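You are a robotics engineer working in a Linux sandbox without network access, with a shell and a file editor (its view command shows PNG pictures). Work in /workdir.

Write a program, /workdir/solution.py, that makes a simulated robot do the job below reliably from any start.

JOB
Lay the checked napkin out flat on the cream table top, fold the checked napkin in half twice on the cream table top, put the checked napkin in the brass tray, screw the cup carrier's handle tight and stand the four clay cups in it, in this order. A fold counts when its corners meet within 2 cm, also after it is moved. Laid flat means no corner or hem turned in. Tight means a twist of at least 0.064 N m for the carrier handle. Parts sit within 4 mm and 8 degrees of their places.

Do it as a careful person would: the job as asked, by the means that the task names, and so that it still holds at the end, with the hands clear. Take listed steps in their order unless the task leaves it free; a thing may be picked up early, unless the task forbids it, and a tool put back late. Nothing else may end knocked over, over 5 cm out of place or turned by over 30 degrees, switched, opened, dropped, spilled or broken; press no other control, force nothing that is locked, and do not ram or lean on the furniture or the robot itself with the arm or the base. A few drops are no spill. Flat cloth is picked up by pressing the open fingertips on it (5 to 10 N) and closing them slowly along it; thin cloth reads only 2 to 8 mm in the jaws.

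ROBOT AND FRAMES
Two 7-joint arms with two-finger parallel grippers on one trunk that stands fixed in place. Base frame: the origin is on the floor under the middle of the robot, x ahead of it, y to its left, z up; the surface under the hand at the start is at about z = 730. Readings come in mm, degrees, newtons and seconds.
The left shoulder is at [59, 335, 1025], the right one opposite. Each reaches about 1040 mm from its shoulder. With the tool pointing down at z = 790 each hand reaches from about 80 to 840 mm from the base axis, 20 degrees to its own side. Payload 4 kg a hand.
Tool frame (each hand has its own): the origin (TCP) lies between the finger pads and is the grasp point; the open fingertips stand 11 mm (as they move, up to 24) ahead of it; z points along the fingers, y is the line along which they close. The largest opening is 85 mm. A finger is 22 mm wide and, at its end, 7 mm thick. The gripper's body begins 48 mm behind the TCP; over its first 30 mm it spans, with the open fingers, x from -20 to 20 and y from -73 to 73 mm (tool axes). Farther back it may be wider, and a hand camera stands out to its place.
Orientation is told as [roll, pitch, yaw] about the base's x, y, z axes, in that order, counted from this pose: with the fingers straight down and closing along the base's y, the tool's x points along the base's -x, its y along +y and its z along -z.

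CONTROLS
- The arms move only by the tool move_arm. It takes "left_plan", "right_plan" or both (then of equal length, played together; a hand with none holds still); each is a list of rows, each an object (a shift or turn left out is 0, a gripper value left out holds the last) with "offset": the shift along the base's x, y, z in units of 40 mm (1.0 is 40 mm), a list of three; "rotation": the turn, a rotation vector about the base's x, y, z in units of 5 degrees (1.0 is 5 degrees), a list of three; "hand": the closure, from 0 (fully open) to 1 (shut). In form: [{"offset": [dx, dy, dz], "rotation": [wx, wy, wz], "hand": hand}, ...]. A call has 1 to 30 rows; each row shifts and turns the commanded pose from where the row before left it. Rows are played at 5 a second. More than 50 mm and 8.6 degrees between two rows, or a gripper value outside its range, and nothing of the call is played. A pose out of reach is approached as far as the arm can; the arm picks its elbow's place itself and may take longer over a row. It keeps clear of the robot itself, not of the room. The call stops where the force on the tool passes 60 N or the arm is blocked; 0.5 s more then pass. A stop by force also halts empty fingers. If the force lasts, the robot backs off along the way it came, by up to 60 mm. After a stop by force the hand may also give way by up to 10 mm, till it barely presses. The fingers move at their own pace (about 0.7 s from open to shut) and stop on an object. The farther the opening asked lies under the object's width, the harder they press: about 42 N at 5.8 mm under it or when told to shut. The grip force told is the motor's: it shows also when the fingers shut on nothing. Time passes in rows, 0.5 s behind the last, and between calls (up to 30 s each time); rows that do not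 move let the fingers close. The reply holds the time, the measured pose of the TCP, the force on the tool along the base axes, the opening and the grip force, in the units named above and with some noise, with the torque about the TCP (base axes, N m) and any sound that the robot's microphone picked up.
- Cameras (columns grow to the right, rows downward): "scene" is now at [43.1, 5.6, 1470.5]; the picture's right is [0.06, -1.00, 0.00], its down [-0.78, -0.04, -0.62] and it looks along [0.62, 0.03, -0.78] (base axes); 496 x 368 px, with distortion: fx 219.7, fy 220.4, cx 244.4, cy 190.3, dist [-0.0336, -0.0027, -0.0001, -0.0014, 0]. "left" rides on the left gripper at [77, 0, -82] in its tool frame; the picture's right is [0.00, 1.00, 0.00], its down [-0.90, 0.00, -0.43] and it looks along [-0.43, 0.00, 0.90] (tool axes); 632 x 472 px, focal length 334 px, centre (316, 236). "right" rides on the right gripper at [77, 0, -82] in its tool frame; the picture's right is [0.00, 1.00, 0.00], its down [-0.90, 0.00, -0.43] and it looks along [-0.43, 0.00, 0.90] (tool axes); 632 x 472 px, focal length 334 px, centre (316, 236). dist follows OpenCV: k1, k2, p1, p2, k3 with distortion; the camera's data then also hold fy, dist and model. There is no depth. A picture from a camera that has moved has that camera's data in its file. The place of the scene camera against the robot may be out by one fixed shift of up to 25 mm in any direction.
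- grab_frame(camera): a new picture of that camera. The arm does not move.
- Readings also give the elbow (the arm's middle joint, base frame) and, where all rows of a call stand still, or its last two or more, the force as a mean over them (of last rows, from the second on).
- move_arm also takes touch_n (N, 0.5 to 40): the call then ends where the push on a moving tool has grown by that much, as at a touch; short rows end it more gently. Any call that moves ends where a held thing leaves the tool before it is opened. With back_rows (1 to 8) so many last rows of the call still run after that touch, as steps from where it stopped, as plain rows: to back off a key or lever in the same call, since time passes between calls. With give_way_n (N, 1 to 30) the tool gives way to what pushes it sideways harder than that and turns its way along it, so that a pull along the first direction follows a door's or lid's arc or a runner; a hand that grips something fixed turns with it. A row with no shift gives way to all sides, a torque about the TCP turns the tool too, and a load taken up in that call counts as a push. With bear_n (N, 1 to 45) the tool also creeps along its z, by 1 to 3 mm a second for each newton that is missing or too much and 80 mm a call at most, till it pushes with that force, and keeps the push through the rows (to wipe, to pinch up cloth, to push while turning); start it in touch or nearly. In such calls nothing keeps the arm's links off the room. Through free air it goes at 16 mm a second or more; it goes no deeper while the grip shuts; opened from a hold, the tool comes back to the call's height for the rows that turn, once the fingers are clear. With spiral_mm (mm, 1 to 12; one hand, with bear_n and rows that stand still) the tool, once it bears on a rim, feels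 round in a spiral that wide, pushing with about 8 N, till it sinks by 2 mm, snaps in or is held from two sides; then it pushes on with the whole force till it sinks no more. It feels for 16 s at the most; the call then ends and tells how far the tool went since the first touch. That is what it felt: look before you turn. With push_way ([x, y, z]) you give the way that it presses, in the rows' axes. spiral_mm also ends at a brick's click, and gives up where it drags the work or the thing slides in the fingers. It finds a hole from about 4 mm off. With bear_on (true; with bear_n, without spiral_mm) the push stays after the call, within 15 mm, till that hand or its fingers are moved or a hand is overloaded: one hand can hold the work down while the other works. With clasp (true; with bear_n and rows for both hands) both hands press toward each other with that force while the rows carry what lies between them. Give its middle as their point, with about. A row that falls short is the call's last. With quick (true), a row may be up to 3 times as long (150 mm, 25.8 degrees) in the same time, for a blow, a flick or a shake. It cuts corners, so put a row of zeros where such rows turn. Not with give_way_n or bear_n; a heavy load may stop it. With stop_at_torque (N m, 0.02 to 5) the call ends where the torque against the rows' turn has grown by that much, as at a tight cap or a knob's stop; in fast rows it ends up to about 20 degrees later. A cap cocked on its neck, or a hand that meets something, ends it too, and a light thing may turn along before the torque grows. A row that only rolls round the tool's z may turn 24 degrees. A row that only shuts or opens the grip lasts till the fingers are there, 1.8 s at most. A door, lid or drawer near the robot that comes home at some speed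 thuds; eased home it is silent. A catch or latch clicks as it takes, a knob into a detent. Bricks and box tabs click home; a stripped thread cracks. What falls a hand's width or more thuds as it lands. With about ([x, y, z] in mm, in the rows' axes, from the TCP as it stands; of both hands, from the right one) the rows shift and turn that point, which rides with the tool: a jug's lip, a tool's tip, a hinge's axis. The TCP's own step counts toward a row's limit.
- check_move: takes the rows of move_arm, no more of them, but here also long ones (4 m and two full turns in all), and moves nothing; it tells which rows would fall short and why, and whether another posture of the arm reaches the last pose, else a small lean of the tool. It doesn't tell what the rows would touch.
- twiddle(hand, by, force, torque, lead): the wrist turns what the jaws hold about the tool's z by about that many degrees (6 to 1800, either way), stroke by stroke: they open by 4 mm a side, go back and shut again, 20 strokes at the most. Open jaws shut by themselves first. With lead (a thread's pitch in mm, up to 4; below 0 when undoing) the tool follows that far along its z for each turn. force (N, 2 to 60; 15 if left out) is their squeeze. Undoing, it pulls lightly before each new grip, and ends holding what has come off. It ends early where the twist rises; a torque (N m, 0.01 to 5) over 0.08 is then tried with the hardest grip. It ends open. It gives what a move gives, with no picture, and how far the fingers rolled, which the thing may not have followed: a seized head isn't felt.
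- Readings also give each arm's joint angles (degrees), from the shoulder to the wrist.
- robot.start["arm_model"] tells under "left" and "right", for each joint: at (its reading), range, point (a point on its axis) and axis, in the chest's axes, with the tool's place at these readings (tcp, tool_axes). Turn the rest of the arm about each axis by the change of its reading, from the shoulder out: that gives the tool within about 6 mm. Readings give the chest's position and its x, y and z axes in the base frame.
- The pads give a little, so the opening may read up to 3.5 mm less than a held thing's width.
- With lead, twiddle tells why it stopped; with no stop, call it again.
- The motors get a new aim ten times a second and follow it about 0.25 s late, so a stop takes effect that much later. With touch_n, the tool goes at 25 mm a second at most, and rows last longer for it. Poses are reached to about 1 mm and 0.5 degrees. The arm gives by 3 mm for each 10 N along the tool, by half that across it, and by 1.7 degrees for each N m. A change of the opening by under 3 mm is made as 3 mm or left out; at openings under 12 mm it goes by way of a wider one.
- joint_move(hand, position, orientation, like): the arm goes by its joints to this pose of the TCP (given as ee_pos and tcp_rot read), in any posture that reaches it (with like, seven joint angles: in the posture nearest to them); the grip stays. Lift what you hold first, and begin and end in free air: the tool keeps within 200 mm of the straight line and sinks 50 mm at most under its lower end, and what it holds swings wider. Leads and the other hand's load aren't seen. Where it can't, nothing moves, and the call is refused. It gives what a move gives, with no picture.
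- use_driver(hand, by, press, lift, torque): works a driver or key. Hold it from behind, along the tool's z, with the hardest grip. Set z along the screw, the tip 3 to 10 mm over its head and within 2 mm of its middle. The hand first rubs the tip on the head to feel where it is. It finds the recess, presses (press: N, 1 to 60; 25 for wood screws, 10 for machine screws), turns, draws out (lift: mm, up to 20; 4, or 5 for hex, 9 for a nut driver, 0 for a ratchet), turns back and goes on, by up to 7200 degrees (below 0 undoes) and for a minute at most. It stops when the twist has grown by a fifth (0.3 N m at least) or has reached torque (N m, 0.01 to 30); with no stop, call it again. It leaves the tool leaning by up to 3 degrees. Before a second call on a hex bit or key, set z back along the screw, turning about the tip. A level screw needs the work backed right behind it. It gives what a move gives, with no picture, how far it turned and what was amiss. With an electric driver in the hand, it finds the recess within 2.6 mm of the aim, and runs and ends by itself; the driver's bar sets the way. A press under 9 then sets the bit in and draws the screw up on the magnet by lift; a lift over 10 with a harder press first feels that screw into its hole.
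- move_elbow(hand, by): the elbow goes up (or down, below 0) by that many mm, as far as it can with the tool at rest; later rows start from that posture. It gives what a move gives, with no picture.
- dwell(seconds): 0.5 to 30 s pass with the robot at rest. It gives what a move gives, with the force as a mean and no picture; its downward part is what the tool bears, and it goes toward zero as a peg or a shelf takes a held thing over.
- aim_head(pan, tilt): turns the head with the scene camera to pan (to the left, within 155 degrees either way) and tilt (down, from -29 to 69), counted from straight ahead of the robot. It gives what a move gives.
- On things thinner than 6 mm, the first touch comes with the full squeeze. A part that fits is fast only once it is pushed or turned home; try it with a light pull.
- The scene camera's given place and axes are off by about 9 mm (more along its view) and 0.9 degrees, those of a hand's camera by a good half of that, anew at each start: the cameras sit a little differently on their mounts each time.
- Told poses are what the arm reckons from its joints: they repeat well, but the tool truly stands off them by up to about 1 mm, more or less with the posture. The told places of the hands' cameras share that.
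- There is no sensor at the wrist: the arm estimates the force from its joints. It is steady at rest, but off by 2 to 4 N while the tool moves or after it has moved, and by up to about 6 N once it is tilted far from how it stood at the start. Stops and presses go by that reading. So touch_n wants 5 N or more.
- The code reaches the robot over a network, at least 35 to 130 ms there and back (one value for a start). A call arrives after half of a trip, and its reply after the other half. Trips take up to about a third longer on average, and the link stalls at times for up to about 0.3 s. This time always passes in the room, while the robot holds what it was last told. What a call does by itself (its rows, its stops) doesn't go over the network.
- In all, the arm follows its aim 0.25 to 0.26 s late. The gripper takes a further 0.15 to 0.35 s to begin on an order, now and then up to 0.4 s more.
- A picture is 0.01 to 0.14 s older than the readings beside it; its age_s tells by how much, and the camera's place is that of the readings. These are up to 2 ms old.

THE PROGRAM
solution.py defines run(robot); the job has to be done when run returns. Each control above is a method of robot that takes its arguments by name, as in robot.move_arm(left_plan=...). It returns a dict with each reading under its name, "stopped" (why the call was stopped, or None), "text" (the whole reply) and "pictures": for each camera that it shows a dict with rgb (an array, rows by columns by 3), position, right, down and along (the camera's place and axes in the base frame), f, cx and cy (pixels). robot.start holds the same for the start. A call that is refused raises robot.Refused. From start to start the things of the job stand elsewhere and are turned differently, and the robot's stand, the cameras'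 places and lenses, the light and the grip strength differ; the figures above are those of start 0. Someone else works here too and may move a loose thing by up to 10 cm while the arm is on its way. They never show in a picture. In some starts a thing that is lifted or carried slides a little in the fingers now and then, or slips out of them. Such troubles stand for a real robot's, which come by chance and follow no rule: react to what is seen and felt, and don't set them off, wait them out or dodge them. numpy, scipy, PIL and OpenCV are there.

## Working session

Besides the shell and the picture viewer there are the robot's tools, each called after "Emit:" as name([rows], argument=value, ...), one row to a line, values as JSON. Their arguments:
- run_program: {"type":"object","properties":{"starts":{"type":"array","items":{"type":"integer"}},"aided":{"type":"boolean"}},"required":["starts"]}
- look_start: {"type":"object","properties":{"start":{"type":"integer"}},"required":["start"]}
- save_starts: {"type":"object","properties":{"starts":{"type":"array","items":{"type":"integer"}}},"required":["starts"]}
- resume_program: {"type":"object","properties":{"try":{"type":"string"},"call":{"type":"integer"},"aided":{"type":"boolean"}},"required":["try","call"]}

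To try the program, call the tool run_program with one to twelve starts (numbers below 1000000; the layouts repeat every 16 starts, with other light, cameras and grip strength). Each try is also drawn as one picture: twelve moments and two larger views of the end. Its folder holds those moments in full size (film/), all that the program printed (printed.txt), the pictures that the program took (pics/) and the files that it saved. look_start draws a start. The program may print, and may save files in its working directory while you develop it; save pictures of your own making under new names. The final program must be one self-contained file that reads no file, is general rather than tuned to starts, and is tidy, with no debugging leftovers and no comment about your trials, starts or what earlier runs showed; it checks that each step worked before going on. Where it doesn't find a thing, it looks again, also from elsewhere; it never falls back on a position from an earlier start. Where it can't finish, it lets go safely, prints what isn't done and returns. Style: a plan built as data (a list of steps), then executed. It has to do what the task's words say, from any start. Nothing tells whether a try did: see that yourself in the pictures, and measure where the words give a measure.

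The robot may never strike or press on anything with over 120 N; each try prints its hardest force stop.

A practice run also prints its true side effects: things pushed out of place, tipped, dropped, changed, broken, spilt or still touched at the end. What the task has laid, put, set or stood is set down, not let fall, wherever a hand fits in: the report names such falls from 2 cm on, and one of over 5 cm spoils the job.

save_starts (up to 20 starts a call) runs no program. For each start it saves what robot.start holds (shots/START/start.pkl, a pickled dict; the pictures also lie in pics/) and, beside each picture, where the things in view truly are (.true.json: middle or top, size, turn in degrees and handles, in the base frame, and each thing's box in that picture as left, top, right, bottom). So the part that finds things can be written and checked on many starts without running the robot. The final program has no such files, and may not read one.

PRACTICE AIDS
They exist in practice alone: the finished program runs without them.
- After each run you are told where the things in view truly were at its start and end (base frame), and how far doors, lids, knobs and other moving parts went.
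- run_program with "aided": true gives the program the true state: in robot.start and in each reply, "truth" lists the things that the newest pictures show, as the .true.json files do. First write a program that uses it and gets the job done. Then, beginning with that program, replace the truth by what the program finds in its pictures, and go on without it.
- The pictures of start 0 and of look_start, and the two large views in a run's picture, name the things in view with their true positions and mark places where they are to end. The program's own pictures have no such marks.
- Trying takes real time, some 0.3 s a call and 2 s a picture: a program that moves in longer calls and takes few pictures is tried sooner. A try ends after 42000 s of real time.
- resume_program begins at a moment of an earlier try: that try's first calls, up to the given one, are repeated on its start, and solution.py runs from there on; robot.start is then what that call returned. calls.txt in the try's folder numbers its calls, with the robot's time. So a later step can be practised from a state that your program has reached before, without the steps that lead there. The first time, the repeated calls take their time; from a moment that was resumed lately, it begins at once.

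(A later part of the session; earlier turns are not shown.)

```bash
cd /workdir; wc -l src/*.py tools/*.py; nproc
```

```text
   289 src/carrier.py
   154 src/cell.py
   284 src/cloth.py
    76 src/dev.py
    39 src/dev2.py
    33 src/devcar.py
    35 src/devjob.py
    46 src/devrun.py
    17 src/exp.py
    15 src/exp2.py
     8 src/exp3.py
    55 src/exp4.py
   438 src/find.py
    81 src/job.py
   251 src/motion.py
   113 src/sight.py
    13 tools/build.py
    20 tools/bundles.py
    21 tools/close.py
    12 tools/cuptest.py
    17 tools/data.py
     7 tools/ed.py
    27 tools/fitfinger.py
    40 tools/fitfinger2.py
    30 tools/kin.py
    24 tools/nap_end.py
    23 tools/nap_sheet.py
    11 tools/naps.py
    30 tools/napview.py
    23 tools/plancheck.py
    21 tools/rect.py
    13 tools/sheet.py
    14 tools/shots.py
     3 tools/stack.py
     9 tools/standtest.py
    19 tools/testfind.py
     9 tools/truth_summary.py
  2320 total
2
```

```bash
cd /workdir; cat src/cloth.py
```

```text
from cell import *

# --- The napkin ---
CORNER_DEPTH, CORNER_OPENING, HEM_SPAN, BUNDLE_SPAN = 17.0, 30.0, 295.0, 330.0
FOLD_OPENING, BARE_MARGIN = 32.0, 8.4
PINCH_FORCE, SMOOTH_FORCE, FIRM_GRIP = 7.0, 4.0, 24.0
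LEAST_CLOTH, STIFF_RIDGE, MOST_CLOTH = 0.5, 5.0, 16.0
AWAY, TOWARD = 1, -1
# Ways to lay a hem: where it ends (x from the table's middle), and the path as (mm before the end, height, speed).
HEM_LAYS = {AWAY: (35, [(380, 350, 240), (380, 170, 200), (120, 60, 200), (0, 5, 140)]),
            TOWARD: (-277, [(430, 350, 240), (430, 325, 100), (260, 250, 200), (60, 60, 200), (0, 4, 120)])}


@dataclass(frozen=True)
class Hold:
    """Two hands on one cloth: how far apart they are, and their yaws counted from the line right to left."""
    span: float
    yaws: tuple

    def poses(self, middle, line=90.0, width=None):
        return {side: reachable(side, Pose(middle + sign * self.span / 2 * heading(line), line + yaw, width=width))
                for side, sign, yaw in zip((LEFT, RIGHT), (1, -1), self.yaws)}

    def path(self, end, lead, points, line=90.0):
        return [Leg(self.poses(end - back * lead + height * UP, line), speed) for back, height, speed in points]


def lane(cell):
    """The y of the napkin's middle at which it keeps clear of what stands on the left."""
    limits = [cell.table[1] - 115, cell.handle[1] - 255, cell.carrier[0][1] - 310] + [cup[1] - 230 for cup in cell.cups]
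    return max(min(limits), cell.table[1] - 220)


def see_napkin(cell, near=None, height=490):
    """Finds the napkin, at first looking from that high over the point or over the napkin's lane."""
    def whole(look):
        napkin = find_napkin(look, cell.table, near[2] + 2)
        return napkin if napkin and napkin.whole else None

    near = at_height([cell.table[0] - 100, lane(cell)], TABLE_Z) if near is None else near
    cell.napkin = cell.search("the napkin", whole, RIGHT, near, height, {LEFT: cell.resting(LEFT)})
    cell.note_standing(cell.last_look)
    return cell.napkin


def pinch(cell, poses, height=3.0, aim=None):
    """Pinches the napkin with these hands, if it still lies where it was seen last. If there is an aim,
    each hand first looks from close by, and aim(side, look) tells where its fingertips go."""
    def over(mm):
        return {side: pose.but(tip=at_height(pose.tip, TABLE_Z + mm)) for side, pose in poses.items()}

    rig, before = cell.rig, cell.last_look
    cell.travel({side: reachable(side, pose) for side, pose in over(60).items()})
    for side in (RIGHT, LEFT) if aim else (RIGHT,):
        if has_moved("red", before, cell.look(side), over(1)[side].tip):
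            raise Trouble("the napkin has been moved")
        if aim:
            poses = {**poses, side: poses[side].but(tip=aim(side, cell.last_look))}
    rig.reach(Leg(over(20), speed=140), Leg(over(height), speed=140))
    rig.call("move_arm", bear_n=PINCH_FORCE, **{f"{side}_plan": [{}] * 4 for side in poses})
    rig.call("move_arm", **{f"{side}_plan": [{"hand": 1.0}] for side in poses})
    firm_up(rig)
    if not holds(rig):
        raise Trouble("the napkin is not in both hands")
    return poses


def firm_up(rig):
    """Jaws that stopped on the cloth before it gave way hold it weakly, so they ease off and shut again."""
    for _ in range(3):
        weak = [side for side in (LEFT, RIGHT) if LEAST_CLOTH < rig.width(side) < STIFF_RIDGE
                and rig.reading[f"{side}_grasp_force"] < FIRM_GRIP]
        if weak:
            rig.call("move_arm", **{f"{side}_plan": [{"hand": closure(rig.width(side) + 3.5)}, {"hand": 1.0}] for side in weak})


def has_cloth(rig, side):
    return LEAST_CLOTH < rig.width(side) < MOST_CLOTH


def holds(rig):
    return has_cloth(rig, LEFT) and has_cloth(rig, RIGHT)


def corner_grips(cell, side, corner, turn):
    """The poses to pinch the corner if the hand is to turn by that much afterwards, each after its worth."""
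    grips = []
    for flip, slant, lean in product((0, 180), (0, 25, -25), (0, 12, -12, 24, -24)):
        yaw = azimuth(corner.inward) + flip + slant
        with suppress(Trouble):
            pose = reachable(side, Pose(corner.tip + CORNER_DEPTH * corner.inward, yaw, lean * heading(yaw), CORNER_OPENING),
                             heading(yaw))
            roll = (yaw - arm_azimuth(side, pose)) % 360
            room = min(cell.clearance(pose, CORNER_OPENING), 12)
            if room > 2 and 15 < roll < 345 and 30 < roll + turn < 330:
                grips.append(((room - 12) / 6 - abs(slant) / 100 - abs(lean) / 100 - abs(roll + turn - 180) / 600, pose))
    return grips


def choose_corners(cell, napkin, last_lead, shunned):
    """The poses to pinch the two corners that look most like the ends of a hem, and the way to lay that hem."""
    choices = []
    for left, right in permutations(napkin.corners(), 2):
        turn = wrap(90 - azimuth(left.tip - right.tip))
        outward = (left.tip + right.tip) / 2 - napkin.middle
        lead = AWAY if outward @ np.cross(left.tip - right.tip, UP) > 0 else TOWARD
        worth = pair_score(left, right) + (0.7 * (lead != last_lead) if napkin.spread < 0.85
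                                           else 0.5 * (lead == AWAY) + 2 * (abs(turn) < 45))
        worth -= 0.7 * sum(apart(corner.tip, spot) < 40 for corner in (left, right) for spot in shunned) ** 2
        if apart(left.tip, right.tip) > 170 and abs(turn) < 100:
            choices.append((worth, left, right, lead, turn))
    best, chosen = -np.inf, None
    for worth, left, right, lead, turn in sorted(choices, key=lambda choice: -choice[0]):
        if worth < best:
            break
        for first, second in product(corner_grips(cell, LEFT, left, turn), corner_grips(cell, RIGHT, right, turn)):
            poses = {LEFT: first[1], RIGHT: second[1]}
            if worth + first[0] + second[0] > best and hands_apart(poses) > 30:
                best, chosen = worth + first[0] + second[0], (poses, lead)
    if not chosen:
        raise Trouble("no two corners of the napkin can be taken")
    return chosen


def lay_hem(cell, poses, lead):
    """Lifts the pinched corners, draws the cloth taut between them and lays it down behind them."""
    rig = cell.rig
    between = poses[LEFT].tip - poses[RIGHT].tip
    hold = Hold(np.linalg.norm(between) - 15, tuple(poses[side].yaw - azimuth(between) for side in (LEFT, RIGHT)))
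    x, points = HEM_LAYS[lead]
    end = at_height([cell.table[0] + x, lane(cell)], TABLE_Z)
    lifted = at_height([cell.table[0] - 170, lane(cell)], TABLE_Z + 340)
    middle = poses[RIGHT].tip + between / 2
    rig.reach(Leg(hold.poses(middle + [-20, -25, 150], azimuth(between)), speed=200), Leg(hold.poses(lifted)))
    if hold.span < HEM_SPAN - 15:
        wide = replace(hold, span=BUNDLE_SPAN if cell.napkin.spread < 0.3 else HEM_SPAN)
        taut = rig.move(Leg(wide.poses(lifted), speed=18), touch_n=5)
        hold = replace(hold, span=apart(rig.pose(LEFT).tip, rig.pose(RIGHT).tip) - 8) if taut else wide
    elif hold.span < HEM_SPAN + 15:
        hold = replace(hold, span=HEM_SPAN)
    if not holds(rig):
        raise Trouble("the napkin has slipped out of a hand")
    rig.reach(*hold.path(end, lead * heading(0), points))
    rig.call("move_arm", bear_n=SMOOTH_FORCE, **{
        f"{side}_plan": [{}, {}, {"offset": [0, sign * 7 / 40, 0], "hand": closure(CORNER_OPENING)}, {}, {}]
        for side, sign in ((LEFT, 1), (RIGHT, -1))})
    rig.reach(Leg({side: rig.pose(side).shifted(50 * UP) for side in (LEFT, RIGHT)}))


def is_flat(napkin):
    return (napkin.spread > 0.935 and side_lengths(napkin.quadrangle()).min() > NAPKIN_SIDE - 17
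            and napkin.blunt().max() < 9)


def put_down(cell, side):
    """Lets go with the other hand, and lays out what hangs from this one."""
    rig, other = cell.rig, RIGHT if side == LEFT else LEFT
    if rig.pose(side).tip[2] > TABLE_Z + 40:
        spot = at_height([cell.table[0], lane(cell) + (100 if side == LEFT else -60)], TABLE_Z + 10)
        rig.move(Leg({other: rig.pose(other).but(width=30)}, rows=4))
        rig.move(Leg({other: cell.resting(other), side: reachable(side, Pose(spot + [-250, 0, 250], 180))}),
                 Leg({side: reachable(side, Pose(spot, 180))}, speed=180))


def drop_hold(cell):
    """Lets go of the napkin, low over the table."""
    for side in (LEFT, RIGHT):
        if has_cloth(cell.rig, side):
            put_down(cell, side)
    cell.rig.move(Leg({side: cell.rig.pose(side).but(width=32) for side in (LEFT, RIGHT)}, rows=4))


def lay_flat(cell, lays=8):
    """Lays one hem after the other till the napkin is flat, and shuns the spots where that did not help."""
    lead, shunned = TOWARD, []
    napkin = see_napkin(cell)
    for _ in range(lays):
        if is_flat(napkin):
            return
        poses, way = choose_corners(cell, napkin, lead, shunned)
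        try:
            pinch(cell, poses)
            lay_hem(cell, poses, way)
            lead, shunned = way, [cell.rig.pose(side).tip for side in poses]
        except Trouble as trouble:
            print(f"Taking the napkin again: {trouble}.")
            shunned += [pose.tip for side, pose in poses.items() if not has_cloth(cell.rig, side)]
            drop_hold(cell)
        before, napkin = napkin, see_napkin(cell)
        shunned = shunned if napkin.spread < before.spread + 0.1 else []
    if not is_flat(napkin):
        raise Trouble("the napkin does not lie flat")


def drape(cell, hold, end, lead, line, hang, drag, nudge):
    """Lifts the pinched line of the cloth till both sides hang, and lays it at the end with them trailing."""
    rig = cell.rig
    left, right = rig.pose(LEFT).tip, rig.pose(RIGHT).tip
    rig.reach(Leg(hold.poses(at_height((left + right) / 2, TABLE_Z + 160), azimuth(left - right)), speed=200))
    if not holds(rig):
        raise Trouble("the napkin has slipped out of a hand")
    points = [(hang + drag, hang + 30, 240), (hang + drag, hang, 100), (0.75 * hang, 0.72 * hang, 200), (45, 30, 200), (0, 7, 110)]
    rig.reach(*hold.path(end, lead, points, line), Leg(hold.poses(end + 7 * UP, line, 22), rows=2),
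              Leg(hold.poses(end + 7 * UP, line), rows=2), *hold.path(end, lead, [(-nudge, 8, 50), (-nudge - 3, 60, 240)], line))


def pinch_middle(cell, yaws, insets, allowances):
    """Pinches the line that halves the cloth between its near and far edge. Left and right, the fingers'
    middles stand so far inside the cloth's edges, and by the allowances beyond that line.
    On the bare margin of a lower layer, they go between the two layers' middles."""
    def aim(side, look):
        index, outward = (0, across) if side == LEFT else (1, -across)
        edge, along = find_edge(look, ends[index], outward)
        middle = to_stripe(look, edge - 19 * outward - beyond * ahead, ahead, 9)
        if insets[index] < 0:
            middle += wrap(to_stripe(look, edge - 3 * outward - beyond * ahead, along, 1) - middle, STRIPE_PERIOD) / 2
        return edge + (middle + allowances[index]) * ahead - insets[index] * outward

    corners = cell.napkin.quadrangle()
    beyond = wider_margin(cell.last_look, corners) * STRIPE_OFF_MIDDLE
    ends = [cloth_middle(cell.last_look, corners, inset) for inset in (17, -17)]
    across = unit(ends[0] - ends[1])
    ahead = np.cross(across, UP)
    left, right = ends[0] + (17 - insets[0]) * across, ends[1] - (17 - insets[1]) * across
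    poses = pinch(cell, Hold(apart(left, right), yaws).poses((left + right) / 2, azimuth(across), FOLD_OPENING), aim=aim)
    between = poses[LEFT].tip - poses[RIGHT].tip
    return Hold(np.linalg.norm(between) - 1, tuple(poses[side].yaw - azimuth(between) for side in (LEFT, RIGHT)))


def is_folded(napkin, folds):
    """Whether the outline is that of the napkin after so many folds."""
    sides = side_lengths(napkin.box())[:2] - np.array([2 / folds, 1]) * NAPKIN_SIDE / 2
    return np.abs(sides).max() < 20 and napkin.spread > 0.85 / 2 ** folds


def check_fold(cell, folds, near, height):
    if not is_folded(see_napkin(cell, near, height), folds):
        raise Trouble("its edges do not meet")
    cell.folds = folds


def fold_first(cell):
    """Lifts the middle line, turns it to point ahead and lays the doubled napkin toward the left,
    with a narrow margin of the lower layer left bare."""
    hold = pinch_middle(cell, (180, 180), (10, 10), (BARE_MARGIN / 2, BARE_MARGIN / 2))
    end = at_height([cell.table[0] - 123, lane(cell) + 105], TABLE_Z)
    drape(cell, hold, end, heading(90), 0, 165, 70, 18)
    check_fold(cell, 1, end - [0, 83, 0], 490)


def fold_second(cell):
    """Lifts the strip's middle by the crease and the bare margin, so that the upper layer hangs
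    over the lower one, and lays it down away from the robot."""
    hold = pinch_middle(cell, (180, 0), (8, -6), (0, -2))
    end = at_height([cell.table[0] - 60, lane(cell) + 70], TABLE_Z)
    drape(cell, hold, end, heading(0), 90, 165, 70, 18)
    check_fold(cell, 2, end - [83, 0, 0], 340)


def fetch_tray(cell):
    """Draws the tray up to where both hands reach over it."""
    slide_tray(cell, cell.tray[0], lambda tray: (at_height([630, lane(cell) - 165], TABLE_Z), 0.0))


def put_in_tray(cell):
    """Carries the folded napkin by its crease."""
    _, right, left, _ = see_napkin(cell, cell.napkin.middle, 340).quadrangle()
    across = unit(left - right)
    hold, line = Hold(apart(left, right) - 28, (180, 0)), azimuth(across)
    poses = hold.poses((left + right) / 2 + across + 4 * heading(line + 90), line, 30)
    pinch(cell, {side: reachable(side, pose.but(lean=16 * heading(line + 90)), heading(line))
                 for side, pose in poses.items()}, 6)
    middle, yaw = cell.tray
    drape(cell, hold, middle + 70 * heading(yaw) + TRAY_FLOOR * UP, heading(yaw), yaw + 90, 160, 70, 10)
    check_fold(cell, 2, middle + TRAY_FLOOR * UP, 340)
    cell.folded_away = True


def napkin_needs(cell):
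    """The action that the napkin calls for as it lies now."""
    if cell.folds and is_folded(see_napkin(cell), cell.folds):
        return fold_second if cell.folds == 1 else fetch_tray
    cell.folds = 0
    return park_tray
```

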